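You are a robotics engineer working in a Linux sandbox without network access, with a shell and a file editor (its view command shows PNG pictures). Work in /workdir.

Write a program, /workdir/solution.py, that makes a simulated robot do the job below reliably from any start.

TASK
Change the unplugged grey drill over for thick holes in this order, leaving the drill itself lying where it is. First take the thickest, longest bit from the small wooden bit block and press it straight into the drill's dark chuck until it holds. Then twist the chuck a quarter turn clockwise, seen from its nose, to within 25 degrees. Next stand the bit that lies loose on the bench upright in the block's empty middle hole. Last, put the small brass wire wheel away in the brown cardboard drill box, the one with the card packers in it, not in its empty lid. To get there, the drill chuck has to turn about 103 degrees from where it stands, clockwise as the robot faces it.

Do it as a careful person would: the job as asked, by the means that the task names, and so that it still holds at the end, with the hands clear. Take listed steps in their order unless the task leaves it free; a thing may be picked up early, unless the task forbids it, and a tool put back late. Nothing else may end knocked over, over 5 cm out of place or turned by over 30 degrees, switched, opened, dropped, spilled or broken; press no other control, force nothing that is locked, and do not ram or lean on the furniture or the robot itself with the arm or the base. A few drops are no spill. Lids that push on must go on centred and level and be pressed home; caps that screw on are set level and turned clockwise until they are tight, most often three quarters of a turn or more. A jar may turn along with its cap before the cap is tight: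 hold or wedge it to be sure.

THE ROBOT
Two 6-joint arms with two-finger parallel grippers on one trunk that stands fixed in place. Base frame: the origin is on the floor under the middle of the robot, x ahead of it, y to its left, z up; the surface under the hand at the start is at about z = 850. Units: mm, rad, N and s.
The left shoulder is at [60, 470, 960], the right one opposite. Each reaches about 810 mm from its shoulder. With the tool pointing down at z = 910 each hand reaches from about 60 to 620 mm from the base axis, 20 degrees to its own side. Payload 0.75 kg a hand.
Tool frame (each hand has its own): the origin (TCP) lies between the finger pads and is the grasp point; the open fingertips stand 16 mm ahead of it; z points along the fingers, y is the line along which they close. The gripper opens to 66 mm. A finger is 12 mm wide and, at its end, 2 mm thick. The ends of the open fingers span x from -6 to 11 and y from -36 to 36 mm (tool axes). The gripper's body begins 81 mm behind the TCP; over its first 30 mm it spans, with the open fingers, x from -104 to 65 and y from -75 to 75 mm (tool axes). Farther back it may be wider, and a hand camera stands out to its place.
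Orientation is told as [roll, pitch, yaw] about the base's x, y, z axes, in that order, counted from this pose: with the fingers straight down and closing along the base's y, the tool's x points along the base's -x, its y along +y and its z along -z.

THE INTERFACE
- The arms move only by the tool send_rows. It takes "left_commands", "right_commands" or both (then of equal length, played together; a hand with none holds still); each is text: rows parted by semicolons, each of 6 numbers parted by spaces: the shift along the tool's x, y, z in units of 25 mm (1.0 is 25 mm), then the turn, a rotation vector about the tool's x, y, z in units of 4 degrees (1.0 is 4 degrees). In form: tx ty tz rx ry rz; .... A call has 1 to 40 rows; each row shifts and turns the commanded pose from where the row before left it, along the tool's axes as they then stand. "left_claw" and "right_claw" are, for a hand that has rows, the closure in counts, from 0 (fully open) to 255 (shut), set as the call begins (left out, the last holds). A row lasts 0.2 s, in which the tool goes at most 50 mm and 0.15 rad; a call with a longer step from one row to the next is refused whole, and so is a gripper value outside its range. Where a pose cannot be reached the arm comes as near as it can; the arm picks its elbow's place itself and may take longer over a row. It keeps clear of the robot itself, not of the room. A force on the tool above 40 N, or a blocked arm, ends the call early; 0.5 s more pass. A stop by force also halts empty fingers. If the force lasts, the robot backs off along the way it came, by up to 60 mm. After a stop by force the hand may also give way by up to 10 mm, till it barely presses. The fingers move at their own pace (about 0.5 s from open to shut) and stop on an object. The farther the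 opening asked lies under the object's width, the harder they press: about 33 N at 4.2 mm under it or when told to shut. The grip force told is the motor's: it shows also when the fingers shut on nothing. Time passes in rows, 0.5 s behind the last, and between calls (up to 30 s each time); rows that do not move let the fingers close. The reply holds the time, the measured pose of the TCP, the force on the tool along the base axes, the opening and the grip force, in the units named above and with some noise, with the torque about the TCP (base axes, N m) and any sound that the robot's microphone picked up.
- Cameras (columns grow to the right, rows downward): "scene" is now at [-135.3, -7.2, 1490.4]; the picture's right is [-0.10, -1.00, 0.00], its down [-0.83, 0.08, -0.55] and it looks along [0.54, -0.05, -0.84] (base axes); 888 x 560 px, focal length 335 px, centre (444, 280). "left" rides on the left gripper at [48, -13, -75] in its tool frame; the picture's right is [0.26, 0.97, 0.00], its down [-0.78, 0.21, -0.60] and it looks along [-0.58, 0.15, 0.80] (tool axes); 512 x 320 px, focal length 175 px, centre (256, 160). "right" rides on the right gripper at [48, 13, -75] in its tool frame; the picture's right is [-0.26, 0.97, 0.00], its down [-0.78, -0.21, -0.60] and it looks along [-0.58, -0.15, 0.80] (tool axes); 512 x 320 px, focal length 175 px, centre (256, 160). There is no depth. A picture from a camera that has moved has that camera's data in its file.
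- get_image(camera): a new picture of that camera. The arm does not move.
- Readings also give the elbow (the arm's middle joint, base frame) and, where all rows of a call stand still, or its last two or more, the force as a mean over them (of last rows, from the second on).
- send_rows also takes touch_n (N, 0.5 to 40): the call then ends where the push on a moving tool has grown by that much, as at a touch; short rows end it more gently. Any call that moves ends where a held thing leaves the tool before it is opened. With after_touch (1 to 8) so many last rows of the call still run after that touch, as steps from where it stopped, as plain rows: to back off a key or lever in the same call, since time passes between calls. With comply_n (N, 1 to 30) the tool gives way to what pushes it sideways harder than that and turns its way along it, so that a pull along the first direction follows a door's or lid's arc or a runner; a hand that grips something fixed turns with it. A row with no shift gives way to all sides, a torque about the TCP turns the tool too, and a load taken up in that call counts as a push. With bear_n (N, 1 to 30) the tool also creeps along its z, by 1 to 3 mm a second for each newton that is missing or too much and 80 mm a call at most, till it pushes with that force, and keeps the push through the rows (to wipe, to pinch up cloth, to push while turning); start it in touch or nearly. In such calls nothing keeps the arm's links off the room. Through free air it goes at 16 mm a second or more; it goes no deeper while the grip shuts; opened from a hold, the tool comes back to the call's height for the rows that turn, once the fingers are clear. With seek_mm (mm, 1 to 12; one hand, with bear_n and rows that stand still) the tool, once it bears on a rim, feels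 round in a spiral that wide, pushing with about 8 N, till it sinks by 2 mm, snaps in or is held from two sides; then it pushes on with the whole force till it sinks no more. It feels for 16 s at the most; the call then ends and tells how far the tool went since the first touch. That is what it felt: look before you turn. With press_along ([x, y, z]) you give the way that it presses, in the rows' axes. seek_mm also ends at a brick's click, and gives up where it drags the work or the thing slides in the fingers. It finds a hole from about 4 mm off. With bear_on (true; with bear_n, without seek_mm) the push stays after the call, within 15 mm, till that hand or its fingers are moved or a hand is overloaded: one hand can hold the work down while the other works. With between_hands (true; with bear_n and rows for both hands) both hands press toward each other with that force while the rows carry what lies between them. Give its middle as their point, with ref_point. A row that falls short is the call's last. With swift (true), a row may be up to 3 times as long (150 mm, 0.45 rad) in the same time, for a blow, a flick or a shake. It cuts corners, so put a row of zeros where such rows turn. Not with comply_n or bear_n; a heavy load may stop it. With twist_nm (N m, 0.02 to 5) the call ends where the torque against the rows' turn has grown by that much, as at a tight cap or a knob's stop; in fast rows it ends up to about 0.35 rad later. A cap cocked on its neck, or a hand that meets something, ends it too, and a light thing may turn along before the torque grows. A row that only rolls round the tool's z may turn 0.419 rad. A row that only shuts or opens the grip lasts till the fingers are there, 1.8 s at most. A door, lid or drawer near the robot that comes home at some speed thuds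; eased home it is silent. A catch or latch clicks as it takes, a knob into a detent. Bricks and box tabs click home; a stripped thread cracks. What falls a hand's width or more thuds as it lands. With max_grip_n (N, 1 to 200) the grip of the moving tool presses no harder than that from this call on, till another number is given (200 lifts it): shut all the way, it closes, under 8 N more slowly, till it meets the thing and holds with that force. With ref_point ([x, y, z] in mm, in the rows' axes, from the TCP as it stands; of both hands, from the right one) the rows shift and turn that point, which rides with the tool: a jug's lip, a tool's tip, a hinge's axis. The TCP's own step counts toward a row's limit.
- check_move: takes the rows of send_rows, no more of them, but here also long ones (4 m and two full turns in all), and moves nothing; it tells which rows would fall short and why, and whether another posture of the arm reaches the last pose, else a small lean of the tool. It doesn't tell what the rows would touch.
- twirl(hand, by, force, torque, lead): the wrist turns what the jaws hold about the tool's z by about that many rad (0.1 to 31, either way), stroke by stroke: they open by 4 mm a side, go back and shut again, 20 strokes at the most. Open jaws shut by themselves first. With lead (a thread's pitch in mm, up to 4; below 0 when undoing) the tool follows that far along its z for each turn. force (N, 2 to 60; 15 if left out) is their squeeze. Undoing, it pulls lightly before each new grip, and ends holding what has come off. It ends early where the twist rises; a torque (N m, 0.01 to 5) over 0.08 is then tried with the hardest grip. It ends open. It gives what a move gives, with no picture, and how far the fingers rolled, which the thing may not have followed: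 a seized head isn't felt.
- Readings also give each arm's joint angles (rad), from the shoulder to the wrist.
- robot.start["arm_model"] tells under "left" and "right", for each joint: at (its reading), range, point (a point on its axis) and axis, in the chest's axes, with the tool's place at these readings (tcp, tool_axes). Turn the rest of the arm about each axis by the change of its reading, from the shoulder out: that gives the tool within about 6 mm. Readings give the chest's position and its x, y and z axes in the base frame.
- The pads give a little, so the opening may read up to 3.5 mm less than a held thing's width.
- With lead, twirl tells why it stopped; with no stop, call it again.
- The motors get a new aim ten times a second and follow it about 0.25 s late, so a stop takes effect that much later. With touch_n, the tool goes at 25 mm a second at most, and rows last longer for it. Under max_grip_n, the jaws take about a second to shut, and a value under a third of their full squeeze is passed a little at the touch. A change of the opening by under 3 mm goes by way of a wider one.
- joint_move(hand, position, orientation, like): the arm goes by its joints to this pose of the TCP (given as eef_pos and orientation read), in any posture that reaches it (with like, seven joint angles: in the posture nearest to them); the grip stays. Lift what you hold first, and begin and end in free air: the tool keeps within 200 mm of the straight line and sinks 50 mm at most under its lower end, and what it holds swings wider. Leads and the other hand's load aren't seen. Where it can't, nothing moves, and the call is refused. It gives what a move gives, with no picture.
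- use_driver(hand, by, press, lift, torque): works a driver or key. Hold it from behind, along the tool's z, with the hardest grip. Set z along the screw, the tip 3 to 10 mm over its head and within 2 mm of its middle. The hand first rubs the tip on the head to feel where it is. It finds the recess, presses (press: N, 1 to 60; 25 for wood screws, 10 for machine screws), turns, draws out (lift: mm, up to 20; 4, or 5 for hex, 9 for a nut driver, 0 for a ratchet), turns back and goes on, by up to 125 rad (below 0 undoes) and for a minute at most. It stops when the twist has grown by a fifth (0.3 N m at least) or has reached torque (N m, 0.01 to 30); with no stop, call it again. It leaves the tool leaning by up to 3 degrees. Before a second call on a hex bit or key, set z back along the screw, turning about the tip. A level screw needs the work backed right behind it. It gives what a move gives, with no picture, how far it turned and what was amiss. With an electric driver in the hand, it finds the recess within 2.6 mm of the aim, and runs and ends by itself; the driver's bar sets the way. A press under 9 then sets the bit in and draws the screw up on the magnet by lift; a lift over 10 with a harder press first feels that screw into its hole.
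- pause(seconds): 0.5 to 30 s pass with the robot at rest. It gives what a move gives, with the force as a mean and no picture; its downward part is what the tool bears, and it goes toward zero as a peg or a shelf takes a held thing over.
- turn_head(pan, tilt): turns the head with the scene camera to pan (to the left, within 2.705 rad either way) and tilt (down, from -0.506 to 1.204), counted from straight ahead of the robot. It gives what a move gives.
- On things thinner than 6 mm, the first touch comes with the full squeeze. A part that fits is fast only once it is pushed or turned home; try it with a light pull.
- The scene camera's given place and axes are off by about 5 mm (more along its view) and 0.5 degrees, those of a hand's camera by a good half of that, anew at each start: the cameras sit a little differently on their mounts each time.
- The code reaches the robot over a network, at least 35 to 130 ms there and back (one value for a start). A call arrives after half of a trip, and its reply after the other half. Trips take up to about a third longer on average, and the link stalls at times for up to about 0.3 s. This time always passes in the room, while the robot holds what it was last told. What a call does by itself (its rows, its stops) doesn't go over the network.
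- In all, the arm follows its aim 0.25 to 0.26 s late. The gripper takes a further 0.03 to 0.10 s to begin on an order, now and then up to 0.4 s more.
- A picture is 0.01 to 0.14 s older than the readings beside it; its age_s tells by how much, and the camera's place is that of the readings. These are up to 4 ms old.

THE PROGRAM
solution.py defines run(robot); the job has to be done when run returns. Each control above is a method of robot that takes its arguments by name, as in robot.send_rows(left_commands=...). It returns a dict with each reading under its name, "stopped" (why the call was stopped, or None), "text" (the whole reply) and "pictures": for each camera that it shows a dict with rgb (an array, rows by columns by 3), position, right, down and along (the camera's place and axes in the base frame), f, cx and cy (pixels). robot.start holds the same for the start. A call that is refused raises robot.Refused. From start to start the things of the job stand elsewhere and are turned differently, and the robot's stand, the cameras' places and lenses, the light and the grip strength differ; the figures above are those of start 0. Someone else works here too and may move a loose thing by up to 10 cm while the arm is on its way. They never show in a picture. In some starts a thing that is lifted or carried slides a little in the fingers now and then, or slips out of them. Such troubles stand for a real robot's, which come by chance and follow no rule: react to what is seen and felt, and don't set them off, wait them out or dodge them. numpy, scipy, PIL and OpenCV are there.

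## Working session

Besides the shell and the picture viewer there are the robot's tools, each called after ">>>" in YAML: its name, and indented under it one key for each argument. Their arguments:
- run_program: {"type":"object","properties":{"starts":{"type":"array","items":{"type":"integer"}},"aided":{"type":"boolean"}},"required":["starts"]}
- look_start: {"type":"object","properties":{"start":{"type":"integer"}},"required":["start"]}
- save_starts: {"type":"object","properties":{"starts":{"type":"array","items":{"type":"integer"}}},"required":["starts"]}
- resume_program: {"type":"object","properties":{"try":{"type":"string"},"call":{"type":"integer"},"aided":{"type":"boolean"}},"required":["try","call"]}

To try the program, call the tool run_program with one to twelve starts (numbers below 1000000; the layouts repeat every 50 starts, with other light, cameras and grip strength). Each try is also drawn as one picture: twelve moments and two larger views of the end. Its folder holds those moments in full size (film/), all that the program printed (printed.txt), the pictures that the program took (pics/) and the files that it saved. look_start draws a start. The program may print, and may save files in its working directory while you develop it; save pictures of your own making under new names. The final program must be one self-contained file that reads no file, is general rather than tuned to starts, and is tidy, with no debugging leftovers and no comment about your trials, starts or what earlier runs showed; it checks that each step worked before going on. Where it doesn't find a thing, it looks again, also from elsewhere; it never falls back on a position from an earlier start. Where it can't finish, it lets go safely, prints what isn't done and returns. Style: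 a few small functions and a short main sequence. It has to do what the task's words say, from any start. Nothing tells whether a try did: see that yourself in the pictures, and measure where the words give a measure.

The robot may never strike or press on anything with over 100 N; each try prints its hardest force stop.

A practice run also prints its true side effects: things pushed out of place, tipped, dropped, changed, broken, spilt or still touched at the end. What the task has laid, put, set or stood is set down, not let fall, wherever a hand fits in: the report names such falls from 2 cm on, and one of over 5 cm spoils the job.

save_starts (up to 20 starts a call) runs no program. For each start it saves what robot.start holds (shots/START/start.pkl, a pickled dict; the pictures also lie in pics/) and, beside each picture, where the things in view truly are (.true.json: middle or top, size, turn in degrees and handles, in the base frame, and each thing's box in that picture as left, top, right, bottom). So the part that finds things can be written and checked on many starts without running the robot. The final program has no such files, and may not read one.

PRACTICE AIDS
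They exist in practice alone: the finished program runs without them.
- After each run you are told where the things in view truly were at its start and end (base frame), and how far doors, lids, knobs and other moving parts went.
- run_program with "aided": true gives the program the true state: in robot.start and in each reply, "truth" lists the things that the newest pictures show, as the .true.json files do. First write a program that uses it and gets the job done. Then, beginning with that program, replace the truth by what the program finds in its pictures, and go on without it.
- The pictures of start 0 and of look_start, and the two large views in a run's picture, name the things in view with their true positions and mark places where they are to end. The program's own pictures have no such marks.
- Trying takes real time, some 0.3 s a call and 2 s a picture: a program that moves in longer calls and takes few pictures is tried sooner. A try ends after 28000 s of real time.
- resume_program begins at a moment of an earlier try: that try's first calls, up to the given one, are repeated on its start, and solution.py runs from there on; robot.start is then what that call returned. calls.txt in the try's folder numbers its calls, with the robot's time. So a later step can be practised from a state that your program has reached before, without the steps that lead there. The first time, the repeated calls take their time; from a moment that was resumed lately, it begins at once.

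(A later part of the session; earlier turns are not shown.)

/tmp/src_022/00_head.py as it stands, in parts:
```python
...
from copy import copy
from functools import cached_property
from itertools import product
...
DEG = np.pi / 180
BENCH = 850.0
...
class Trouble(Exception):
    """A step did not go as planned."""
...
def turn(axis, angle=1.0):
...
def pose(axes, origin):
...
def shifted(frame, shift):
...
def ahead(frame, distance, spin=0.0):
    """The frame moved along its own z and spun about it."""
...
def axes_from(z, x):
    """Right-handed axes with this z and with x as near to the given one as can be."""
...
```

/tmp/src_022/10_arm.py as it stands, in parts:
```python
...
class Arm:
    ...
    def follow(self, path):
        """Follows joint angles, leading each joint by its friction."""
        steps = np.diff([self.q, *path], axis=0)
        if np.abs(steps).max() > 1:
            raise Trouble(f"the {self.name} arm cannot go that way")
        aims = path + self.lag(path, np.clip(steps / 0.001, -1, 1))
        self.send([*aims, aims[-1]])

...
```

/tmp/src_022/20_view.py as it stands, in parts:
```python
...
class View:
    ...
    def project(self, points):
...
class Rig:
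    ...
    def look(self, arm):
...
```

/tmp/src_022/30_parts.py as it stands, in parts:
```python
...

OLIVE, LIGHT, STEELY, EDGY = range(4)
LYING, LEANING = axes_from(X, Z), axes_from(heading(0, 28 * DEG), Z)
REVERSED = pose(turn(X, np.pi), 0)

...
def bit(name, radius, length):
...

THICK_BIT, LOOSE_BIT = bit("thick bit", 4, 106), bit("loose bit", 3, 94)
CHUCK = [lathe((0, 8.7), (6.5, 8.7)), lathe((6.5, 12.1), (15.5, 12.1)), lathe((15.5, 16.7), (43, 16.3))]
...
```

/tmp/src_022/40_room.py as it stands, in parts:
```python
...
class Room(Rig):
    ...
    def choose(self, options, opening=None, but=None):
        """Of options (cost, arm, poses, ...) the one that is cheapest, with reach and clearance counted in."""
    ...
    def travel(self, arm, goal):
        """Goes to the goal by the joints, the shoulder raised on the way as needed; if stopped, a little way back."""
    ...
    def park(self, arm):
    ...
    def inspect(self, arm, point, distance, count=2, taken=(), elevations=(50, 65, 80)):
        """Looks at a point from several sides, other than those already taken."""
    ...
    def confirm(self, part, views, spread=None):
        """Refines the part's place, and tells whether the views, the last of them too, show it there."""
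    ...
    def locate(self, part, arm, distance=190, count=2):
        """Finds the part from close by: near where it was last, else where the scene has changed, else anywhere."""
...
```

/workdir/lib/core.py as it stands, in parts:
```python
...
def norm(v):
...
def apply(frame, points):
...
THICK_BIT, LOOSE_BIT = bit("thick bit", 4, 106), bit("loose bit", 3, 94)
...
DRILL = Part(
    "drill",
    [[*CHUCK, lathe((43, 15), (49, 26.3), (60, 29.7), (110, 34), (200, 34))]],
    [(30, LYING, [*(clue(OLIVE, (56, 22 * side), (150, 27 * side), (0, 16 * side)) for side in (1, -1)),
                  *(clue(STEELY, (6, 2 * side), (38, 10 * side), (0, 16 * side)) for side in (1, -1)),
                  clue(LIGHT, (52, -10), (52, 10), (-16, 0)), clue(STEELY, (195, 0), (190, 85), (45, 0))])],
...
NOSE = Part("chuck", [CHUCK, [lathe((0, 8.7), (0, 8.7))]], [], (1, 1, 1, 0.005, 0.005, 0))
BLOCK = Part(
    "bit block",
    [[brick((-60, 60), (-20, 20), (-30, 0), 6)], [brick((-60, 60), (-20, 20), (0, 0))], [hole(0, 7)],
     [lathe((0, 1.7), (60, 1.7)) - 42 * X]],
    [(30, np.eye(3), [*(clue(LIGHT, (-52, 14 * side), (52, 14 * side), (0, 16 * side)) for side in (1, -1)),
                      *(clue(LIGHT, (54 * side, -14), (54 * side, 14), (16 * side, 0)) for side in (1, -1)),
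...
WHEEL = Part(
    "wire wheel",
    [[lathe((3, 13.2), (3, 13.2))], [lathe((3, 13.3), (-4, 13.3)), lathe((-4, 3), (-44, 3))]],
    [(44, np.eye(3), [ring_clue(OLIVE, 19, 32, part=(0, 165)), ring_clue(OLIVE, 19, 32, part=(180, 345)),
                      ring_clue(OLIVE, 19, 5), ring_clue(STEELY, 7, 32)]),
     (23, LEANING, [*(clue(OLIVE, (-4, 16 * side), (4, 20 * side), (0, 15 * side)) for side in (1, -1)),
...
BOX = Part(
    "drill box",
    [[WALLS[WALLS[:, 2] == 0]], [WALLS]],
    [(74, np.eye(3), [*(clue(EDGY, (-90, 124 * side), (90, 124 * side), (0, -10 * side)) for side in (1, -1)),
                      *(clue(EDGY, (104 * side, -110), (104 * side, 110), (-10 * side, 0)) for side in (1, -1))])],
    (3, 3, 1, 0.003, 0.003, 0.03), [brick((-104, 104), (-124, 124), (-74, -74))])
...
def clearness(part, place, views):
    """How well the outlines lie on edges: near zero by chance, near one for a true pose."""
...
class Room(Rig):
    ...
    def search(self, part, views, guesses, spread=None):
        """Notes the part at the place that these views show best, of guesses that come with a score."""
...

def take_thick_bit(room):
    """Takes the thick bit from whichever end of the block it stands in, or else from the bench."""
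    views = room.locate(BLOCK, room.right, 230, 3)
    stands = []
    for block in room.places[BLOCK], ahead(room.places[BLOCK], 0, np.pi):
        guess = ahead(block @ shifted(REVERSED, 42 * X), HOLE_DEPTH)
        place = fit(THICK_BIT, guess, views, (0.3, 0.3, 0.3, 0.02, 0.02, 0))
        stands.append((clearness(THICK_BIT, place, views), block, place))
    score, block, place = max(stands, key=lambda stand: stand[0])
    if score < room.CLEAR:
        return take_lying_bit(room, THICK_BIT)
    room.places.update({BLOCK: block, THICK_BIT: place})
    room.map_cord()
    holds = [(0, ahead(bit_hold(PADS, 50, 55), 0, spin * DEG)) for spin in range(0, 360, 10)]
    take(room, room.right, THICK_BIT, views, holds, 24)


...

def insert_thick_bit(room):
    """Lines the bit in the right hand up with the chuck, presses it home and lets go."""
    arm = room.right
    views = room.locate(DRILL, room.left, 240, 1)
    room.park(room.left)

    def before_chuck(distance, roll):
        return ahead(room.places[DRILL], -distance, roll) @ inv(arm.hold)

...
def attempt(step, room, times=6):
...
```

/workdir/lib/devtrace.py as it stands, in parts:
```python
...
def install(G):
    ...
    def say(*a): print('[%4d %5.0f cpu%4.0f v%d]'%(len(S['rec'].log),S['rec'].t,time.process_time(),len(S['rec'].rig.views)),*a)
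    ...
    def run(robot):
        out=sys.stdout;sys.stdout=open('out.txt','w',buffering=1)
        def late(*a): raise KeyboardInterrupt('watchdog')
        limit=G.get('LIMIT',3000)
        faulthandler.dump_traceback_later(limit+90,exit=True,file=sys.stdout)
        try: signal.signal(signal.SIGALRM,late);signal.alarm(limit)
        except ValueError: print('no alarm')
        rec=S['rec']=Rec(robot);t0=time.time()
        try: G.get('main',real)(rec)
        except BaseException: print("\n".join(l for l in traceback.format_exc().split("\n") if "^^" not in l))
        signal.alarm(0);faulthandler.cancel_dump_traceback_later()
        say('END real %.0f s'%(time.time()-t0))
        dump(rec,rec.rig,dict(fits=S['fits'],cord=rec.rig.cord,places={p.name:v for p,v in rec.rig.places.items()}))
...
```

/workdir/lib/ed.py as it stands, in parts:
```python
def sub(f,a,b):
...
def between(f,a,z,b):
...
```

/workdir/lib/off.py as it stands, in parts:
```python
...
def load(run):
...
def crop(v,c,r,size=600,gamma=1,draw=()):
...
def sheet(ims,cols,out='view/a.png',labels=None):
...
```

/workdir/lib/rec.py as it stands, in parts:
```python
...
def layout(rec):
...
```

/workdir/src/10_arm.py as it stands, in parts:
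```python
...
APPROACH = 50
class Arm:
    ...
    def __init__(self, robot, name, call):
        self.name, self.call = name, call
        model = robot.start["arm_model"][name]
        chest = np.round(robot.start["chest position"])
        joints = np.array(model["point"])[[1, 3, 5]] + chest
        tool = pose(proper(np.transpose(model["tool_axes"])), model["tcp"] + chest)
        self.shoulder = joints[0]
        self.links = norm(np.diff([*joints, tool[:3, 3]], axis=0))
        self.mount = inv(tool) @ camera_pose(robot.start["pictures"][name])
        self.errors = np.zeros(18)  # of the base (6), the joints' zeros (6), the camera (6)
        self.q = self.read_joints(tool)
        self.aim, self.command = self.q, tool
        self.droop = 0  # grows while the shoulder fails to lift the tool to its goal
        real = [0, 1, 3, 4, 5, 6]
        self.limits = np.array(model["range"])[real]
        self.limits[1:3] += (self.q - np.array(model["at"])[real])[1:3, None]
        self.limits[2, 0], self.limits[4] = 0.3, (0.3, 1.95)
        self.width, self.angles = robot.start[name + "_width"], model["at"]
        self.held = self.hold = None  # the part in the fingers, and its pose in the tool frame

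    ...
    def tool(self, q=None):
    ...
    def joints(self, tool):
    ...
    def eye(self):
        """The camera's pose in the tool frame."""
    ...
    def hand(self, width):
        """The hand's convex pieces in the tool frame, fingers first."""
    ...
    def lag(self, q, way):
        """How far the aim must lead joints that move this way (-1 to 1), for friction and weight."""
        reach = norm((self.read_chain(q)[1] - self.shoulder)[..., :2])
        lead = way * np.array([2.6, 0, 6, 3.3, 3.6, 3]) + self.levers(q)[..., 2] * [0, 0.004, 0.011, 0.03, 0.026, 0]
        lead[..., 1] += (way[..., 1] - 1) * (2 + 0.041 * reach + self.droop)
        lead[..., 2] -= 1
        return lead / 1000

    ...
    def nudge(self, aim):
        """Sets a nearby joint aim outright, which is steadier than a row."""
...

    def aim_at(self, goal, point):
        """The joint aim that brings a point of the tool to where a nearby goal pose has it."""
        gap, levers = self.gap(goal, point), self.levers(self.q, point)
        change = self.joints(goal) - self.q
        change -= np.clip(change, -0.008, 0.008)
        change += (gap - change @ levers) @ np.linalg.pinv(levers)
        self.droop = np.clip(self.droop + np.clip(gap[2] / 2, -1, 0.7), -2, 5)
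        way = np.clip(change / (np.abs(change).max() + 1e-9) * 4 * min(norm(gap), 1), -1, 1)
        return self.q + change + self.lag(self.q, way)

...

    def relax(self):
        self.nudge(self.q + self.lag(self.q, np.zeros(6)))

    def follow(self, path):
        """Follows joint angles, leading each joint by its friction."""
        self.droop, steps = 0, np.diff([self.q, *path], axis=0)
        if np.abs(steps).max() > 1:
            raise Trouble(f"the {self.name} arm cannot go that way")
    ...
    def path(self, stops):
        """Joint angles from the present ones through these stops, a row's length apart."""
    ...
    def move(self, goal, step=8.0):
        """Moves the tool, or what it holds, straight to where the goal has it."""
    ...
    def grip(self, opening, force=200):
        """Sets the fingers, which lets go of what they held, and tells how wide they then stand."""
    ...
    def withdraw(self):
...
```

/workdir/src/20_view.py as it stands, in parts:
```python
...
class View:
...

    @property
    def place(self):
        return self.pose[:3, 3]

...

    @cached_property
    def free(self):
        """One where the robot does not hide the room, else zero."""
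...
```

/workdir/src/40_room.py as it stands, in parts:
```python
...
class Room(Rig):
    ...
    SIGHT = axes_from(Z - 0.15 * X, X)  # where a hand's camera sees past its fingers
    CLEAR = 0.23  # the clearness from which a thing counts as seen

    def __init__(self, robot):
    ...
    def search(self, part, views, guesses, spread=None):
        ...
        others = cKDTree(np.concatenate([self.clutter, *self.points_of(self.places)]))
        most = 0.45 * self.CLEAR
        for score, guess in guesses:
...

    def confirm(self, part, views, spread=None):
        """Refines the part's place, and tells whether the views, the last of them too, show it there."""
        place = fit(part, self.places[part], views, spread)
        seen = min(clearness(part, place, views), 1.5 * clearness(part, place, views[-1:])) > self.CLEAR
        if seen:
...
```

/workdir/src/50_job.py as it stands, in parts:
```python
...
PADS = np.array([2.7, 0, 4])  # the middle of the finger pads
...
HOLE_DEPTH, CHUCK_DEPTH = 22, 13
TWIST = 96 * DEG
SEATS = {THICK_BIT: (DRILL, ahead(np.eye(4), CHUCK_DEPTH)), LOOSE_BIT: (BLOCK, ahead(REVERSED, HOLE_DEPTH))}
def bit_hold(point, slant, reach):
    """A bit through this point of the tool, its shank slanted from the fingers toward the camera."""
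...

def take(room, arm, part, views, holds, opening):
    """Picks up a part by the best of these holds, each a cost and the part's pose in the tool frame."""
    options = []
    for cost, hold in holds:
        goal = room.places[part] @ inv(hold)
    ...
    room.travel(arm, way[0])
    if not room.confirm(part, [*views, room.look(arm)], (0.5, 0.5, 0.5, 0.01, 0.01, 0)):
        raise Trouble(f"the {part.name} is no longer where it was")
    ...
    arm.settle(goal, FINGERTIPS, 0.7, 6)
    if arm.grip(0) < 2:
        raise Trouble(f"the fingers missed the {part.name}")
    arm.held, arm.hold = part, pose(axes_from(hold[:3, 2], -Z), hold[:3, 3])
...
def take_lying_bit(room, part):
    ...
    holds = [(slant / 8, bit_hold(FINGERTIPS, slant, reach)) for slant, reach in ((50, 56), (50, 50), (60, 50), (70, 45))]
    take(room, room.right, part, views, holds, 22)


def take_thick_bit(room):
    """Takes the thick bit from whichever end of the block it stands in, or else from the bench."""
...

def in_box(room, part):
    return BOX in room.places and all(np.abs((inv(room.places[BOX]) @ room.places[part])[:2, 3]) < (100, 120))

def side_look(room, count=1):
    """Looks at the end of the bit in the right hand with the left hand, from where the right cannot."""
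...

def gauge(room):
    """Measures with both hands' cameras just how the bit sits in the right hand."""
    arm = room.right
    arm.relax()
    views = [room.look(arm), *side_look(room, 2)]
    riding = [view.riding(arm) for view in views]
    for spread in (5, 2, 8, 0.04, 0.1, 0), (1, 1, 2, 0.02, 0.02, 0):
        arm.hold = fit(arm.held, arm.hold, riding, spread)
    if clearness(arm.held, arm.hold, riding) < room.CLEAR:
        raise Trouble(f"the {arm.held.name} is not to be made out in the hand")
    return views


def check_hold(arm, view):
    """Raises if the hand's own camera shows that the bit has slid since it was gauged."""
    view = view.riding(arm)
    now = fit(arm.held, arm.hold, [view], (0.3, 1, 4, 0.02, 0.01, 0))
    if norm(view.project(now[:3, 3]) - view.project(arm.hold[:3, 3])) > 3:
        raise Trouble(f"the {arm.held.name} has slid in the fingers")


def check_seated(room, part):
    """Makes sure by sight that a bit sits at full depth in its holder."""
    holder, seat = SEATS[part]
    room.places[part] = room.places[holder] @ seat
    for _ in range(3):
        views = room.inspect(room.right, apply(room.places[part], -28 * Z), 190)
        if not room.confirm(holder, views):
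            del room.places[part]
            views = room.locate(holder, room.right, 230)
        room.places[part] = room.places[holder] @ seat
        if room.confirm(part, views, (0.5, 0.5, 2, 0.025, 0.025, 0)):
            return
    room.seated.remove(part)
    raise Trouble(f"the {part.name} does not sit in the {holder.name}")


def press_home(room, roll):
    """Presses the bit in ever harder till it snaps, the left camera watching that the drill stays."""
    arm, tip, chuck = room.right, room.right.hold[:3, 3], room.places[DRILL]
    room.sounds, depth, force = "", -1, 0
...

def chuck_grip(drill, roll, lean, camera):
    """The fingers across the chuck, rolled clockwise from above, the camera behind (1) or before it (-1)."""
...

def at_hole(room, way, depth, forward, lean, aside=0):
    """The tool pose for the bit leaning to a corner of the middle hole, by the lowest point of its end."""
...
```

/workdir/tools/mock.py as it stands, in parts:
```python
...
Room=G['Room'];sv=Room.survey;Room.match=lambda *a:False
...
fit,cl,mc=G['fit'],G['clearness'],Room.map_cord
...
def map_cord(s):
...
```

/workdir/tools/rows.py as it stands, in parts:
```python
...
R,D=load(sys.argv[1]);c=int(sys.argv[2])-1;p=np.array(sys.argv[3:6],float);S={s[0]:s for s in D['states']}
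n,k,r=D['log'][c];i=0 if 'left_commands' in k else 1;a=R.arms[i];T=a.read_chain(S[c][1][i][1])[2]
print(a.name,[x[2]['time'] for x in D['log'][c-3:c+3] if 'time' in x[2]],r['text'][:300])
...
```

```bash
cd /workdir && sed -i 's/S\[c\]\[1\]\[i\]\[1\]/S[c-1][1][i][1]/; /^print(a.name/d' tools/rows.py; python3 tools/rows.py 023_start2 264 249 142 894; python3 tools/rows.py 022_start3 179 448 240 894 | tail -9
```

```text
[ 262.  422. 1062.] [-0.14 -0.33  1.87 -0.1   1.57 -0.05] [348, 291, 375, 305, 331, 366, 365, 396, 434]
[ 272.  396. 1050.] [-0.18 -0.29  1.88 -0.18  1.5  -0.  ] [317, 263, 346, 282, 314, 344, 345, 377, 418]
[ 280.  369. 1038.] [-0.22 -0.24  1.9  -0.26  1.43  0.05] [286, 236, 318, 260, 296, 322, 324, 358, 400]
[ 286.  341. 1027.] [-0.27 -0.19  1.91 -0.33  1.36  0.1 ] [254, 209, 288, 238, 279, 299, 302, 338, 381]
[ 290.  313. 1016.] [-0.32 -0.14  1.92 -0.42  1.29  0.16] [223, 183, 259, 217, 261, 277, 279, 317, 361]
[ 292.  285. 1004.] [-0.36 -0.09  1.94 -0.5   1.22  0.21] [191, 157, 230, 196, 244, 255, 255, 295, 340]
[292. 258. 992.] [-0.41 -0.03  1.96 -0.59  1.14  0.27] [160, 132, 200, 175, 225, 232, 230, 272, 317]
[291. 231. 978.] [-0.47  0.02  1.97 -0.68  1.06  0.34] [128, 107, 169, 152, 202, 209, 205, 247, 293]
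[289. 205. 963.] [-0.52  0.08  1.99 -0.78  0.97  0.4 ] [98, 81, 139, 127, 176, 185, 177, 221, 267]
[289. 205. 963.] [-0.52  0.08  1.99 -0.78  0.97  0.4 ] [98, 81, 139, 127, 176, 185, 177, 221, 267]
[401. 208. 978.] [-0.91  0.45  1.42  0.6   1.34  1.4 ] [82, 95, 127, 137, 176, 183, 179, 221, 262]
[399. 203. 979.] [-0.94  0.47  1.41  0.63  1.36  1.49] [85, 96, 131, 139, 179, 186, 182, 225, 264]
[397. 197. 980.] [-0.96  0.48  1.4   0.67  1.38  1.58] [90, 98, 135, 141, 183, 190, 185, 229, 267]
[395. 192. 982.] [-0.99  0.5   1.39  0.7   1.4   1.67] [95, 101, 140, 144, 187, 194, 190, 233, 270]
[392. 186. 983.] [-1.02  0.51  1.38  0.74  1.42  1.75] [100, 104, 145, 148, 192, 198, 195, 239, 274]
[390. 179. 985.] [-1.04  0.53  1.37  0.77  1.44  1.84] [106, 108, 151, 152, 197, 203, 200, 244, 278]
[389. 176. 968.] [-1.06  0.58  1.37  0.79  1.45  1.88] [99, 96, 143, 141, 187, 195, 189, 233, 268]
[388. 178. 934.] [-1.05  0.66  1.37  0.79  1.45  1.88] [85, 73, 123, 114, 162, 178, 162, 207, 244]
[388. 178. 934.] [-1.05  0.66  1.37  0.79  1.45  1.88] [85, 73, 123, 114, 162, 178, 162, 207, 244]
```

```bash
cd /workdir && cat > /tmp/w.py <<'E'
import sys;sys.path.insert(0,'/workdir/lib')
from off import *
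ims=[];L=[]
for run,fs,p in(('023_start2',(45,50,57),(248,87.5,858)),('022_start10',(40,43),(463,40,858))):
    R,D=load(run);F=D['extra']['fits']
    ids=[i for f in fs for i in F[f]['ids']]+[[i for i,v in enumerate(R.views) if v.arm is None][-2]]
    for i in ids: ims.append(crop(R.views[i],np.array(p)+[0,0,10],60,330,.8));L.append(f'{run} v{i}')
sheet(ims,4,labels=L)
E
python3 /tmp/w.py
```

```text
(no output)
```

View /workdir/view/a.png

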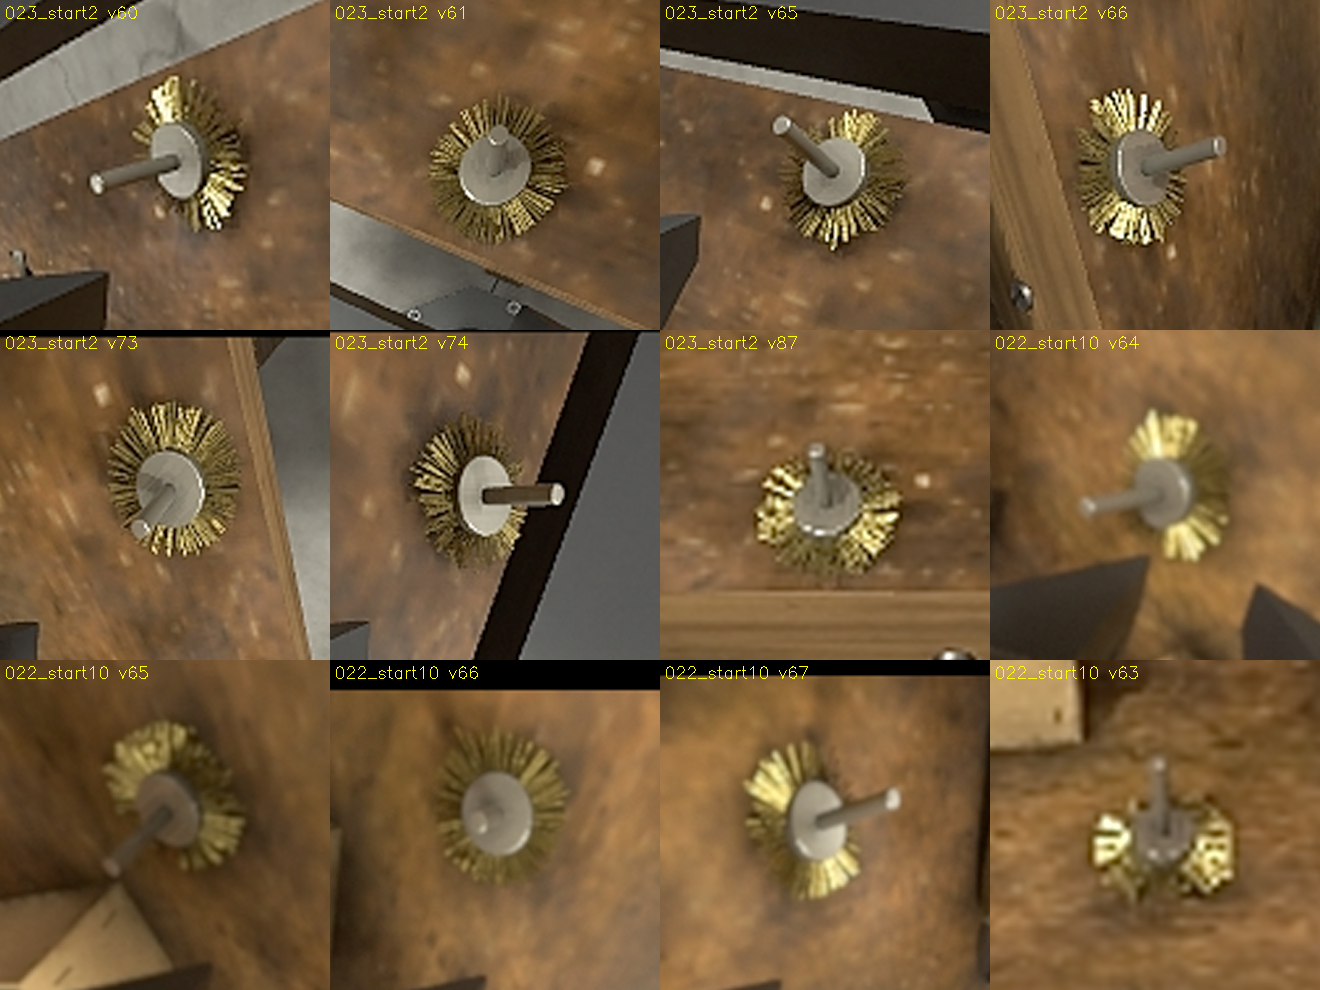

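```bash
cd /workdir && cat > tools/clear.py <<'E'
"""clear.py RUN... : clearness of true and false confirms"""
import sys,re,collections;sys.path.insert(0,'/workdir/lib')
from off import *
T=collections.defaultdict(list)
P={p.name:p for p in(THICK_BIT,LOOSE_BIT,DRILL,NOSE,BLOCK,WHEEL,BOX)}
for run in sys.argv[1:]:
    try:R,D=load(run)
    except Exception:continue
    F=D['extra']['fits'];E={}
    for l in open(f'/workdir/runs/{run}/out.txt'):
        m=re.search(r'fit#(\d+) .* c (\S+) \[(.*?)\] err \[(.*?)\]',l)
        if m:E[int(m[1])]=(float(m[2]),np.array(m[3].split(),float),np.array(m[4].split(),float))
    off=np.median([E[i][2] for i in range(5)],axis=0)
    for i,f in enumerate(F):
        if i not in E or f['by'] not in('confirm','gauge','take_thick_bit','insert_thick_bit','line_up'):continue
        c,cs,e=E[i];ok=norm(e-off)<7.5
        key=(f['part'],f['by'],str(f['spread']),bool(ok));T[key].append((c,cs.min(),cs[-1],run[2:].replace('_start','/')+'#%d'%i))
        if f['part']=='drill':
            V=[]
            for j,p in zip(f['ids'],f['poses']):v=copy(R.views[j]);v.pose=p;V.append(v)
            c=clearness(NOSE,f['result'],V);T[('drillNOSE',)+key[1:]].append((c,c,c,T[key][-1][3]))
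for k in sorted(T):
    v=sorted(T[k],reverse=not k[3]);print(*k,len(v),'|',' '.join('%.2f/%.2f(%s)'%(a,b,n) for a,b,_,n in v[:3]),'| last',np.sort([x[2] for x in v])[::1 if k[3] else -1][:3])
E
python3 tools/clear.py $(cd runs; ls -d 02[123]_*)
```

```text
bit block confirm (1.5, 1.5, 0.1, 0.001, 0.001, 0.02) True 9 | 0.48/0.48(2/7#46) 0.48/0.48(3/5#35) 0.52/0.52(3/6#32) | last [0.48 0.48 0.52]
bit block confirm None True 40 | 0.36/0.34(3/26#5) 0.42/0.17(3/16#5) 0.43/0.35(3/18#27) | last [0.34 0.35 0.42]
chuck insert_thick_bit None True 18 | 0.33/0.30(3/5#14) 0.41/0.37(3/16#56) 0.41/0.38(3/16#38) | last [0.37 0.37 0.38]
drill confirm (0.2, 1.5, 1.5, 0.01, 0.003, 0) False 7 | 0.24/0.24(3/26#25) 0.22/0.22(3/26#24) 0.15/0.15(3/26#23) | last [0.24 0.22 0.15]
drill confirm (0.2, 1.5, 1.5, 0.01, 0.003, 0) True 97 | 0.06/0.06(3/16#44) 0.10/0.10(3/16#48) 0.12/0.12(3/16#45) | last [0.06 0.1  0.12]
drill confirm (0.3, 3, 3, 0.02, 0.003, 0) True 7 | 0.76/0.76(1/16#38) 0.80/0.80(1/16#39) 0.84/0.84(1/16#40) | last [0.76 0.8  0.84]
drill confirm (0.3, 3, 3, 0.03, 0.003, 0) True 18 | 0.43/0.43(2/0#28) 0.47/0.47(2/0#27) 0.70/0.70(2/7#34) | last [0.43 0.47 0.7 ]
drill confirm (1, 2, 2, 0.01, 0.01, 0) False 5 | 0.26/-0.13(3/26#41) 0.20/-0.14(3/26#29) 0.18/-0.13(3/26#33) | last [0.03 0.02 0.01]
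drill confirm (1, 2, 2, 0.01, 0.01, 0) True 33 | 0.47/0.00(3/22#16) 0.48/0.00(3/22#12) 0.48/0.00(3/22#20) | last [0. 0. 0.]
drill confirm (1, 5, 5, 0.04, 0.01, 0) True 4 | 0.63/0.53(1/4#33) 0.64/0.42(1/16#42) 0.72/0.67(1/16#36) | last [0.65 0.67 0.75]
drill confirm None False 5 | 0.52/0.52(3/26#42) 0.50/0.50(3/26#38) 0.50/0.50(3/26#26) | last [0.52 0.5  0.5 ]
drill confirm None True 47 | 0.48/0.48(3/16#72) 0.51/0.51(3/16#9) 0.51/0.51(3/22#13) | last [0.48 0.51 0.51]
drill box confirm None True 6 | 0.25/0.19(3/5#40) 0.45/0.30(3/19#49) 0.48/0.48(1/4#46) | last [0.31 0.48 0.58]
drillNOSE confirm (0.2, 1.5, 1.5, 0.01, 0.003, 0) False 7 | 0.16/0.16(3/26#25) 0.09/0.09(3/16#43) 0.08/0.08(3/16#47) | last [0.16 0.09 0.08]
drillNOSE confirm (0.2, 1.5, 1.5, 0.01, 0.003, 0) True 97 | 0.04/0.04(3/16#44) 0.04/0.04(3/16#49) 0.09/0.09(3/16#45) | last [0.04 0.04 0.09]
drillNOSE confirm (0.3, 3, 3, 0.02, 0.003, 0) True 7 | 0.31/0.31(1/16#38) 0.32/0.32(1/16#39) 0.35/0.35(1/16#41) | last [0.31 0.32 0.35]
drillNOSE confirm (0.3, 3, 3, 0.03, 0.003, 0) True 18 | 0.25/0.25(3/5#26) 0.26/0.26(2/0#27) 0.26/0.26(3/5#24) | last [0.25 0.26 0.26]
drillNOSE confirm (1, 2, 2, 0.01, 0.01, 0) False 5 | -0.03/-0.03(3/26#29) -0.05/-0.05(3/26#45) -0.06/-0.06(3/26#37) | last [-0.03 -0.05 -0.06]
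drillNOSE confirm (1, 2, 2, 0.01, 0.01, 0) True 33 | 0.32/0.32(3/5#12) 0.32/0.32(3/22#12) 0.34/0.34(3/22#16) | last [0.32 0.32 0.34]
drillNOSE confirm (1, 5, 5, 0.04, 0.01, 0) True 4 | 0.34/0.34(1/16#36) 0.40/0.40(1/16#42) 0.48/0.48(1/4#28) | last [0.34 0.4  0.48]
drillNOSE confirm None False 5 | 0.14/0.14(3/26#42) 0.07/0.07(3/26#26) 0.01/0.01(3/26#38) | last [0.14 0.07 0.01]
drillNOSE confirm None True 47 | 0.12/0.12(3/15#20) 0.15/0.15(3/2#9) 0.17/0.17(3/6#9) | last [0.12 0.15 0.17]
loose bit confirm (0.3, 0.3, 2, 0.03, 0.03, 0) False 1 | 0.01/0.01(1/16#60) | last [0.01]
loose bit confirm (0.3, 0.3, 2, 0.03, 0.03, 0) True 1 | 0.42/0.38(1/4#43) | last [0.38]
loose bit confirm (0.5, 0.5, 0.5, 0.01, 0.01, 0) False 1 | 0.43/-0.10(3/19#34) | last [-0.1]
loose bit confirm (0.5, 0.5, 0.5, 0.01, 0.01, 0) True 9 | 0.48/0.40(2/0#32) 0.52/0.48(1/16#51) 0.54/0.49(2/7#41) | last [0.48 0.48 0.49]
loose bit confirm (0.5, 0.5, 2, 0.025, 0.025, 0) True 6 | 0.32/0.23(3/6#34) 0.38/0.37(2/0#39) 0.44/0.36(2/7#48) | last [0.23 0.37 0.44]
loose bit confirm None False 3 | 0.20/0.19(1/16#70) 0.19/-0.04(1/16#65) -0.11/-0.12(3/19#35) | last [ 0.19 -0.04 -0.12]
loose bit confirm None True 11 | 0.49/0.40(2/0#31) 0.53/0.50(1/16#44) 0.53/0.52(1/16#50) | last [0.4  0.5  0.52]
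loose bit gauge (1, 1, 2, 0.02, 0.02, 0) True 8 | 0.51/0.39(3/5#32) 0.56/0.48(3/19#41) 0.64/0.58(1/16#53) | last [0.39 0.55 0.57]
loose bit gauge (5, 2, 8, 0.04, 0.1, 0) True 8 | 0.50/0.36(3/5#31) 0.58/0.49(3/19#40) 0.65/0.55(2/0#33) | last [0.36 0.55 0.57]
thick bit confirm (0.5, 0.5, 0.5, 0.01, 0.01, 0) True 21 | 0.21/0.10(3/18#30) 0.23/0.14(3/18#39) 0.24/0.18(3/18#34) | last [0.18 0.19 0.19]
thick bit confirm (0.5, 0.5, 2, 0.015, 0.015, 0) True 4 | 0.46/0.34(1/16#43) 0.46/0.36(1/4#34) 0.48/0.47(1/4#29) | last [0.34 0.36 0.48]
thick bit confirm (0.5, 0.5, 2, 0.025, 0.025, 0) True 12 | 0.37/0.35(2/0#26) 0.39/0.33(2/0#30) 0.44/0.29(3/6#25) | last [0.29 0.33 0.33]
thick bit confirm None False 13 | 0.34/0.01(3/18#11) 0.32/0.20(2/3#18) 0.26/0.07(3/18#19) | last [0.49 0.25 0.2 ]
thick bit confirm None True 2 | 0.53/0.52(2/10#25) 0.57/0.55(2/10#20) | last [0.52 0.55]
thick bit gauge (1, 1, 2, 0.02, 0.02, 0) True 38 | 0.42/0.22(3/16#11) 0.42/0.22(3/22#11) 0.45/0.39(1/16#25) | last [0.21 0.22 0.22]
thick bit gauge (5, 2, 8, 0.04, 0.1, 0) True 38 | 0.42/0.22(3/16#10) 0.42/0.25(3/22#10) 0.47/0.21(3/22#30) | last [0.21 0.22 0.25]
thick bit insert_thick_bit (0.7, 0.7, 1, 0.01, 0.01, 0) True 18 | 0.43/0.39(3/5#15) 0.44/0.36(3/16#68) 0.49/0.46(2/0#20) | last [0.35 0.39 0.46]
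thick bit take_thick_bit (0.3, 0.3, 0.3, 0.02, 0.02, 0) False 27 | 0.27/0.21(3/2#7) 0.15/0.11(1/4#14) 0.14/0.09(2/3#15) | last [0.3  0.22 0.19]
thick bit take_thick_bit (0.3, 0.3, 0.3, 0.02, 0.02, 0) True 21 | 0.22/0.17(3/18#6) 0.22/0.18(3/18#15) 0.23/0.10(3/18#28) | last [0.25 0.26 0.27]
wire wheel confirm (0.5, 0.5, 0.5, 0.01, 0.01, 0) False 2 | 0.21/0.14(3/2#61) 0.21/-0.05(2/3#25) | last [ 0.14 -0.05]
wire wheel confirm (0.5, 0.5, 0.5, 0.01, 0.01, 0) True 11 | 0.21/0.12(3/2#54) 0.22/0.16(3/2#56) 0.46/0.32(2/10#28) | last [0.12 0.16 0.42]
wire wheel confirm (4, 8, 4, 0.2, 0.1, 0) False 1 | 0.07/0.04(1/4#47) | last [0.04]
wire wheel confirm None False 24 | 0.34/0.32(2/3#24) 0.29/0.27(3/2#59) 0.29/0.21(2/3#23) | last [0.39 0.34 0.28]
wire wheel confirm None True 23 | 0.20/0.11(3/2#57) 0.21/0.16(2/0#43) 0.23/0.15(3/5#41) | last [0.13 0.15 0.16]
```

```bash
cd /workdir && cat > /tmp/w.py <<'E'
import sys;sys.path.insert(0,'/workdir/lib')
from off import *
R,D=load('023_start18');F=D['extra']['fits'];ims=[];L=[]
for f in (34,39):
  for i in F[f]['ids']: ims.append(crop(R.views[i],apply(F[f]['result'],[0,0,-55]),80,400,.7,[(D['extra']['cord'][::3],(0,0,255))] if f==39 else []));L.append(f'{f} v{i}')
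sheet(ims,4,labels=L)
E
python3 /tmp/w.py
```

```text
(no output)
```

View /workdir/view/a.png

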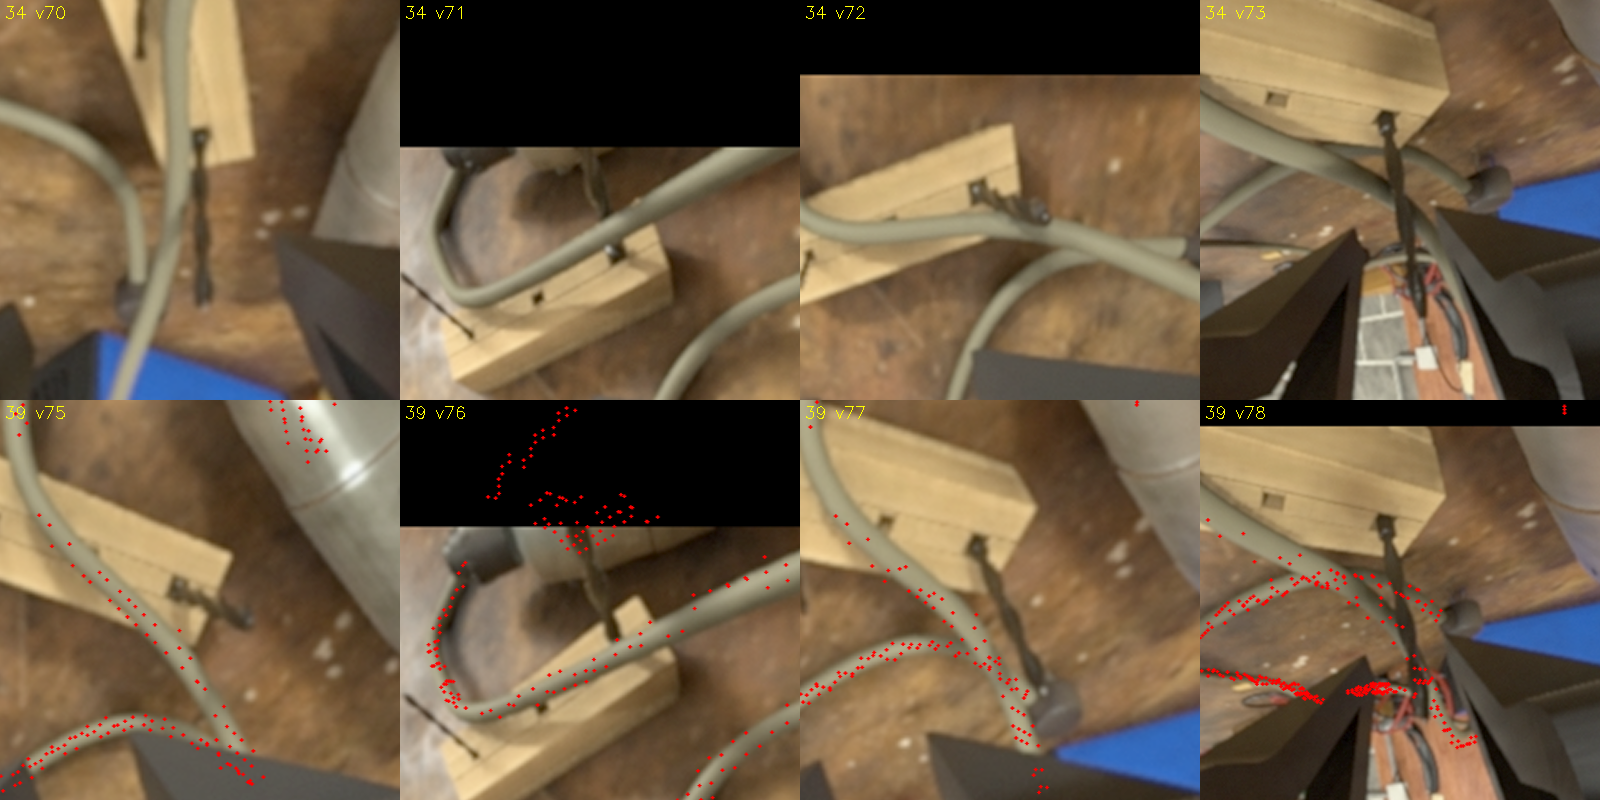

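```bash
cd /workdir && cp -r src /tmp/src_023 && cat > /tmp/e.py <<'E'
import sys;sys.path.insert(0,'lib')
from ed import *
A='src/10_arm.py'
sub(A,"""        lead[..., 1] += (way[..., 1] - 1) * (2 + 0.041 * reach + self.droop)
        lead[..., 2] -= 1
""","""        lead[..., 1] += (way[..., 1] - 1) * (3.5 + 0.035 * reach)
        lead[..., 1:3] -= 1
""")
sub(A,"        self.droop = 0  # grows while the shoulder fails to lift the tool to its goal\n","")
sub(A,"        self.droop, steps = 0, np.diff","        steps = np.diff")
between(A,"    def aim_at(","    def relax(",'''    def steer(self, goal, point):
        """The joint angles that bring a point of the tool to where a nearby goal has it, and each joint's way."""
        gap, levers = self.gap(goal, point), self.levers(self.q, point)
        change = self.joints(goal) - self.q
        change -= np.clip(change, -0.008, 0.008)
        change += (gap - change @ levers) @ np.linalg.pinv(levers)
        return self.q + change, np.clip(change / (np.abs(change).max() + 1e-9) * 4 * min(norm(gap), 1), -1, 1)

    def settle(self, goal, point, within, tries):
        """Nudges a point of the tool to the goal, learning by how much each joint falls short either way."""
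        short = np.zeros((2, 6))
        for _ in range(tries):
            if norm(self.gap(goal, point)) > within:
                target, way = self.steer(goal, point)
                ways = np.clip([-way, way], 0, 1)
                self.nudge(target + self.lag(self.q, way) + (ways * short).sum(axis=0))
                short += 0.5 * ways * np.clip(target - self.q, -0.004, 0.004)

    def press(self, goal, point, force):
        """Steers for the goal while that point of the tool pushes with this force."""
        target, way = self.steer(goal, point)
        self.nudge(target + self.lag(self.q, way) + self.levers(self.q, point) @ force / self.STIFFNESS)

''')
V='src/20_view.py'
sub('src/00_head.py',"import cached_property","import cached_property, lru_cache")
sub(V,"    @cached_property\n    def shades","    @property\n    @lru_cache(16)\n    def shades")
sub(V,"    @cached_property\n    def tints","    @property\n    @lru_cache(16)\n    def tints")
J='src/50_job.py'
sub(J,"TWIST = 96","TWIST = 93")
sub(J,'''def take(room, arm, part, views, holds, opening):
    """Picks up a part by the best of these holds, each a cost and the part's pose in the tool frame."""
    options = []
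''','''def take(room, arm, part, views, holds, width):
    """Picks up a part by the best of these holds, each a cost and the part's pose in the tool frame."""
    opening, options = width + 16, []
''')
sub(J,"    if arm.grip(0) < 2:\n","    if not width - 4 < arm.grip(0) < width:\n")
sub(J,"take(room, room.right, part, views, holds, 22)","take(room, room.right, part, views, holds, 2 * part.radius)")
between(J,"def take_thick_bit","def in_box",'''def standing(bit, block, x, views):
    """How clearly a bit is seen to stand in the hole at this x of the block, and its pose."""
    place = fit(bit, ahead(block @ shifted(REVERSED, x * X), HOLE_DEPTH), views, (0.3, 0.3, 0.3, 0.02, 0.02, 0))
    return clearness(bit, place, views), place


def take_thick_bit(room):
    """Takes the thick bit from the block, at the other end from the thin one, or else from the bench."""
    views = room.locate(BLOCK, room.right, 230, 3)
    room.places[BLOCK] = max(room.places[BLOCK], ahead(room.places[BLOCK], 0, np.pi), key=lambda block:
                             standing(THICK_BIT, block, 42, views)[0] + standing(THIN_BIT, block, -42, views)[0])
    score, place = standing(THICK_BIT, room.places[BLOCK], 42, views)
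    if score < FAINT:
        return take_lying_bit(room, THICK_BIT)
    room.places[THICK_BIT] = place
    room.map_cord()
    holds = [(cost, ahead(bit_hold(PADS, 50, reach), 0, spin * DEG))
             for reach, cost in ((55, 0), (70, 2), (85, 4)) for spin in range(0, 360, 10)]
    take(room, room.right, THICK_BIT, views, holds, 8)


def take_wheel(room, views):
    """Takes the wheel by its shank if that points up, else by its rim, slanted so that it can be laid down."""
    spins = np.arange(0, 360, 20) * DEG
    if room.places[WHEEL][2, 2] < -0.5:
        holds = [(slant / 20, ahead(bit_hold(PADS, slant, 30), 0, spin)) for slant in (15, 35) for spin in spins]
        return take(room, room.left, WHEEL, views, holds, 6)
    holds = [(cost, pose(turn(Y, slant * DEG), PADS) @ ahead(REVERSED, 0, spin))
             for slant, cost in ((-60, 2), (-42, 0), (45, 0), (60, 2)) for spin in spins]
    take(room, room.left, WHEEL, views, holds, 50)


''')
between(J,"def side_look","def chuck_grip",'''def gauge(room):
    """Measures with both hands' cameras just how the bit sits in the right hand."""
    arm = room.right
    arm.relax()
    views, shank = [room.look(arm)], ahead(arm.tool() @ arm.hold, -5)
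    axis, point = shank[:3, 2], shank[:3, 3]
    sight = axes_from(axis, views[0].place - point)[:, 0]
    views += room.inspect(room.left, point, 130, 2, 2 * [sight, -sight, axis, -axis], (25, 40, 55))
    riding = [view.riding(arm) for view in views]
    for spread in (5, 2, 8, 0.04, 0.1, 0), (1, 1, 2, 0.02, 0.02, 0):
        arm.hold = fit(arm.held, arm.hold, riding, spread)
    if clearness(arm.held, arm.hold, riding) < CLEAR:
        raise Trouble(f"the {arm.held.name} is not to be made out in the hand")
    return views


def check_hold(arm, views):
    """Raises if the views show that the bit has slid since it was gauged; else tells how it sits."""
    riding = [view.riding(arm) for view in views]
    now = fit(arm.held, arm.hold, riding, (0.5, 1, 4, 0.015, 0.01, 0))
    if max(norm(view.project(now[:3, 3]) - view.project(arm.hold[:3, 3])) for view in riding) > 3.5:
        raise Trouble(f"the {arm.held.name} has slid in the fingers")
    return now


def at_mouth(arm, mouth, spin, depth, forward, lean=20):
    """The tool pose for a bit that leans to the x side of a hole's mouth, by the leading point of its end."""
    leading = mouth @ pose(turn(Y, -lean * DEG), (forward, 0, depth))
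    return leading @ pose(turn(Z, spin), -arm.held.radius * X) @ inv(arm.hold)


def dip(arm, mouth, spin):
    """Dips the edge of the leaning bit into a hole and draws it to the side, which centres it."""
    arm.settle(at_mouth(arm, mouth, spin, -2, 1.5), arm.hold[:3, 3], 0.6, 10)
    for depth, forward in (1.8, 1.5), (2.2, 3), (2.6, 5), (3, 6.5), (4.5, 6.5):
        arm.settle(at_mouth(arm, mouth, spin, depth, forward), arm.hold[:3, 3], 0.8, 2)


def press_home(room, roll):
    """Presses the bit straight in, ever harder till it snaps, the left camera watching that the drill stays."""
    arm, tip, chuck = room.right, room.right.hold[:3, 3], room.places[DRILL]
    depth = force = 0
    while force < (20 if depth > 5 else 6) and depth < CHUCK_DEPTH + 8:
        seen = room.confirm(DRILL, [room.look(room.left)], (0.2, 2, 3, 0.01, 0.003, 0))
        if "snap" in room.sounds or not seen or (inv(chuck) @ room.places[DRILL])[2, 3] > 6:
            break
        before, depth = depth, apply(inv(chuck) @ arm.tool(), tip)[2]
        force += 1.5 if depth < before + 0.7 else 0.3
        arm.press(ahead(chuck, depth + 2, roll) @ inv(arm.hold), tip, force * chuck[:3, 2])
    if "snap" not in room.sounds:
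        raise Trouble("the thick bit did not go home in the chuck")


def insert_thick_bit(room):
    """Finds the chuck's mouth with the bit in the right hand, presses it home and lets go."""
    arm = room.right
    views = room.locate(DRILL, room.left, 240)
    room.park(room.left)
    stops = (-35, 15), (3, 6), (5, 4, 0), (CHUCK_DEPTH, 4, 0)
    _, way, roll = room.choose([((roll - 0.5) ** 2, arm, [at_mouth(arm, room.places[DRILL], roll, *stop) for stop in stops], roll)
                                for roll in np.arange(0, 50, 5) * DEG])
    room.travel(arm, way[0])
    room.places[DRILL] = fit(DRILL, room.places[DRILL], views + gauge(room), (1, 2, 2, 0.01, 0.01, 0))
    arm.move(at_mouth(arm, room.places[DRILL], roll, -10, 1.5))
    arm.relax()
    close = [room.look(room.left), room.look(arm)]
    arm.hold, chuck = check_hold(arm, close), fit(NOSE, room.places[DRILL], close)
    if clearness(NOSE, chuck, close) < CLEAR:
        raise Trouble("the drill is no longer where it was")
    room.places[DRILL], room.sounds = chuck, ""
    dip(arm, chuck, roll)
    arm.move(at_mouth(arm, chuck, roll, 6, 5, 0), 6)
    press_home(room, roll)
    room.seated.add(THICK_BIT)
    arm.grip(28)
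    room.park(room.left)
    arm.withdraw()


''')
between(J,"def at_hole",None,'''def find_hole(room, corner, spin):
    """Feels for the block's middle hole with the bit leaning to one corner of it, and tells where its mouth is."""
    arm = room.right
    for aside in 0, 1.2, -1.2:
        mouth = ahead(REVERSED, 0, corner) @ pose(np.eye(3), aside * Y)
        arm.move(at_mouth(arm, room.places[BLOCK] @ mouth, spin, -9, 1.5))
        arm.settle(at_mouth(arm, room.places[BLOCK] @ mouth, spin, -6, 1.5), arm.hold[:3, 3], 1.5, 4)
        views = [room.look(arm)]
        check_hold(arm, views)
        if not room.confirm(BLOCK, views, (1.5, 1.5, 0.1, 0.001, 0.001, 0.02)):
            raise Trouble("the block is no longer where it was")
        mouth = room.places[BLOCK] @ mouth
        dip(arm, mouth, spin)
        if arm.gap(at_mouth(arm, mouth, spin, 3, 6.5), arm.hold[:3, 3])[2] > 0:
            return mouth
    raise Trouble("the loose bit does not find the hole")


def insert_loose_bit(room):
    """Brings the bit in the right hand to the bottom of the middle hole and lets go."""
    arm = room.right
    shown = [(z / 50, arm, [ahead(pose(LYING, (room.front + x, y, BENCH + z)), 0, 30 * DEG) @ inv(arm.hold)])
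             for x, y, z in product((120, 160), (-200, -140, -80), (50, 90, 130))]
    room.travel(arm, room.choose(shown)[1][0])
    gauge(room)
    room.park(room.left)
    room.locate(BLOCK, arm, 230)
    options = []
    for corner, spin in product(np.arange(0, 360, 15) * DEG, repeat=2):
        mouth = ahead(room.places[BLOCK] @ REVERSED, 0, corner)
        tools = [at_mouth(arm, mouth, spin, *stop) for stop in ((-35, 0), (4, 6), (HOLE_DEPTH - 3, 6.5, 0))]
        off_corner, off_crosswise = np.cos(2 * corner), np.cos(spin)  # the fingers hold the bit stiffly only crosswise
        options.append((5 * off_corner ** 2 + 6 * abs(off_crosswise), arm, [*tools, ahead(tools[-1], -APPROACH)], corner, spin))
    _, tools, corner, spin = room.choose(options, 20)
    room.travel(arm, tools[0])
    mouth = find_hole(room, corner, spin)
    for depth in 9, HOLE_DEPTH - 3:
        goal = at_mouth(arm, mouth, spin, depth, 6.5, 0)
        arm.move(goal, 6)
        arm.settle(goal, arm.hold[:3, 3], 2, 3)
        if arm.gap(goal, arm.hold[:3, 3])[2] < -4:
            raise Trouble("the loose bit does not sink into the hole")
    room.seated.add(LOOSE_BIT)
    arm.grip(20)
    arm.withdraw()
''')
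sub(J,"(0.5, 0.5, 0.5, 0.01, 0.01, 0)):","(0.5, 0.5, 0.5, 0.01, 0.01, 0), FAINT):")
sub(J,"(0.5, 0.5, 2, 0.025, 0.025, 0)):","(0.5, 0.5, 2, 0.025, 0.025, 0), FAINT):")
P='src/30_parts.py'
sub(P,'THICK_BIT, LOOSE_BIT = bit("thick bit", 4, 106), bit("loose bit", 3, 94)','THICK_BIT, LOOSE_BIT, THIN_BIT = bit("thick bit", 4, 106), bit("loose bit", 3, 94), bit("thin bit", 2, 82)')
sub(P,"OLIVE, LIGHT, STEELY, EDGY = range(4)\n","OLIVE, LIGHT, STEELY, EDGY = range(4)\nFAINT, CLEAR, STARK = 0.14, 0.22, 0.35  # grades of clearness: the less is known of a place, the more is asked\n")
R='src/40_room.py'
sub(R,"    CLEAR = 0.23  # the clearness from which a thing counts as seen\n","")
sub(R,"0.45 * self.CLEAR","0.45 * CLEAR")
sub(R,"def confirm(self, part, views, spread=None):","def confirm(self, part, views, spread=None, least=CLEAR):")
sub(R,"> self.CLEAR","> least")
E
python3 /tmp/e.py && grep -n "CLEAR" src/* | cut -c1-140; python3 - <<'E'
import sys;sys.path.insert(0,'/workdir/lib')
from ed import *
sub('lib/devtrace.py',"say('END real %.0f s'%(time.time()-t0))","say('END real %.0f s'%(time.time()-t0),'rss',__import__('resource').getrusage(0).ru_maxrss>>10)")
sub('lib/devtrace.py',"        try: signal.signal","        faulthandler.enable(sys.stdout)\n        try: signal.signal")
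E
cat > exp/e11.py <<'E'


def main(rec):
    from rec import layout
    print("layout",layout(rec))
    room=Room(rec)
    attempt(look_round,room) and attempt(chuck_thick_bit,room,3) and attempt(twist_chuck,room,2)
LIMIT=2000
E
tools/build.sh exp/e10.py && timeout 500 python3 tools/mock.py 021_start4; grep -E "Trying|done|END|Error|choose" /tmp/mock/out.txt | cut -c1-200
```

```text
NameError: name 'THIN_BIT' is not defined. Did you mean: 'THICK_BIT'?
[  60    73 cpu  20 v34] END real 15 s rss 363Traceback (most recent call last):
  File "/tmp/e.py", line 210, in <module>
    sub(J,"(0.5, 0.5, 2, 0.025, 0.025, 0)):","(0.5, 0.5, 2, 0.025, 0.025, 0), FAINT):")
    ~~~^^^^^^^^^^^^^^^^^^^^^^^^^^^^^^^^^^^^^^^^^^^^^^^^^^^^^^^^^^^^^^^^^^^^^^^^^^^^^^^^
  File "/workdir/lib/ed.py", line 2, in sub
    f='/workdir/'+f;s=open(f).read(); assert s.count(a)==1,(f,a,s.count(a)); open(f,'w').write(s.replace(a,b))
                                             ^^^^^^^^^^^^^
AssertionError: ('/workdir/src/50_job.py', '(0.5, 0.5, 2, 0.025, 0.025, 0)):', 0)
```

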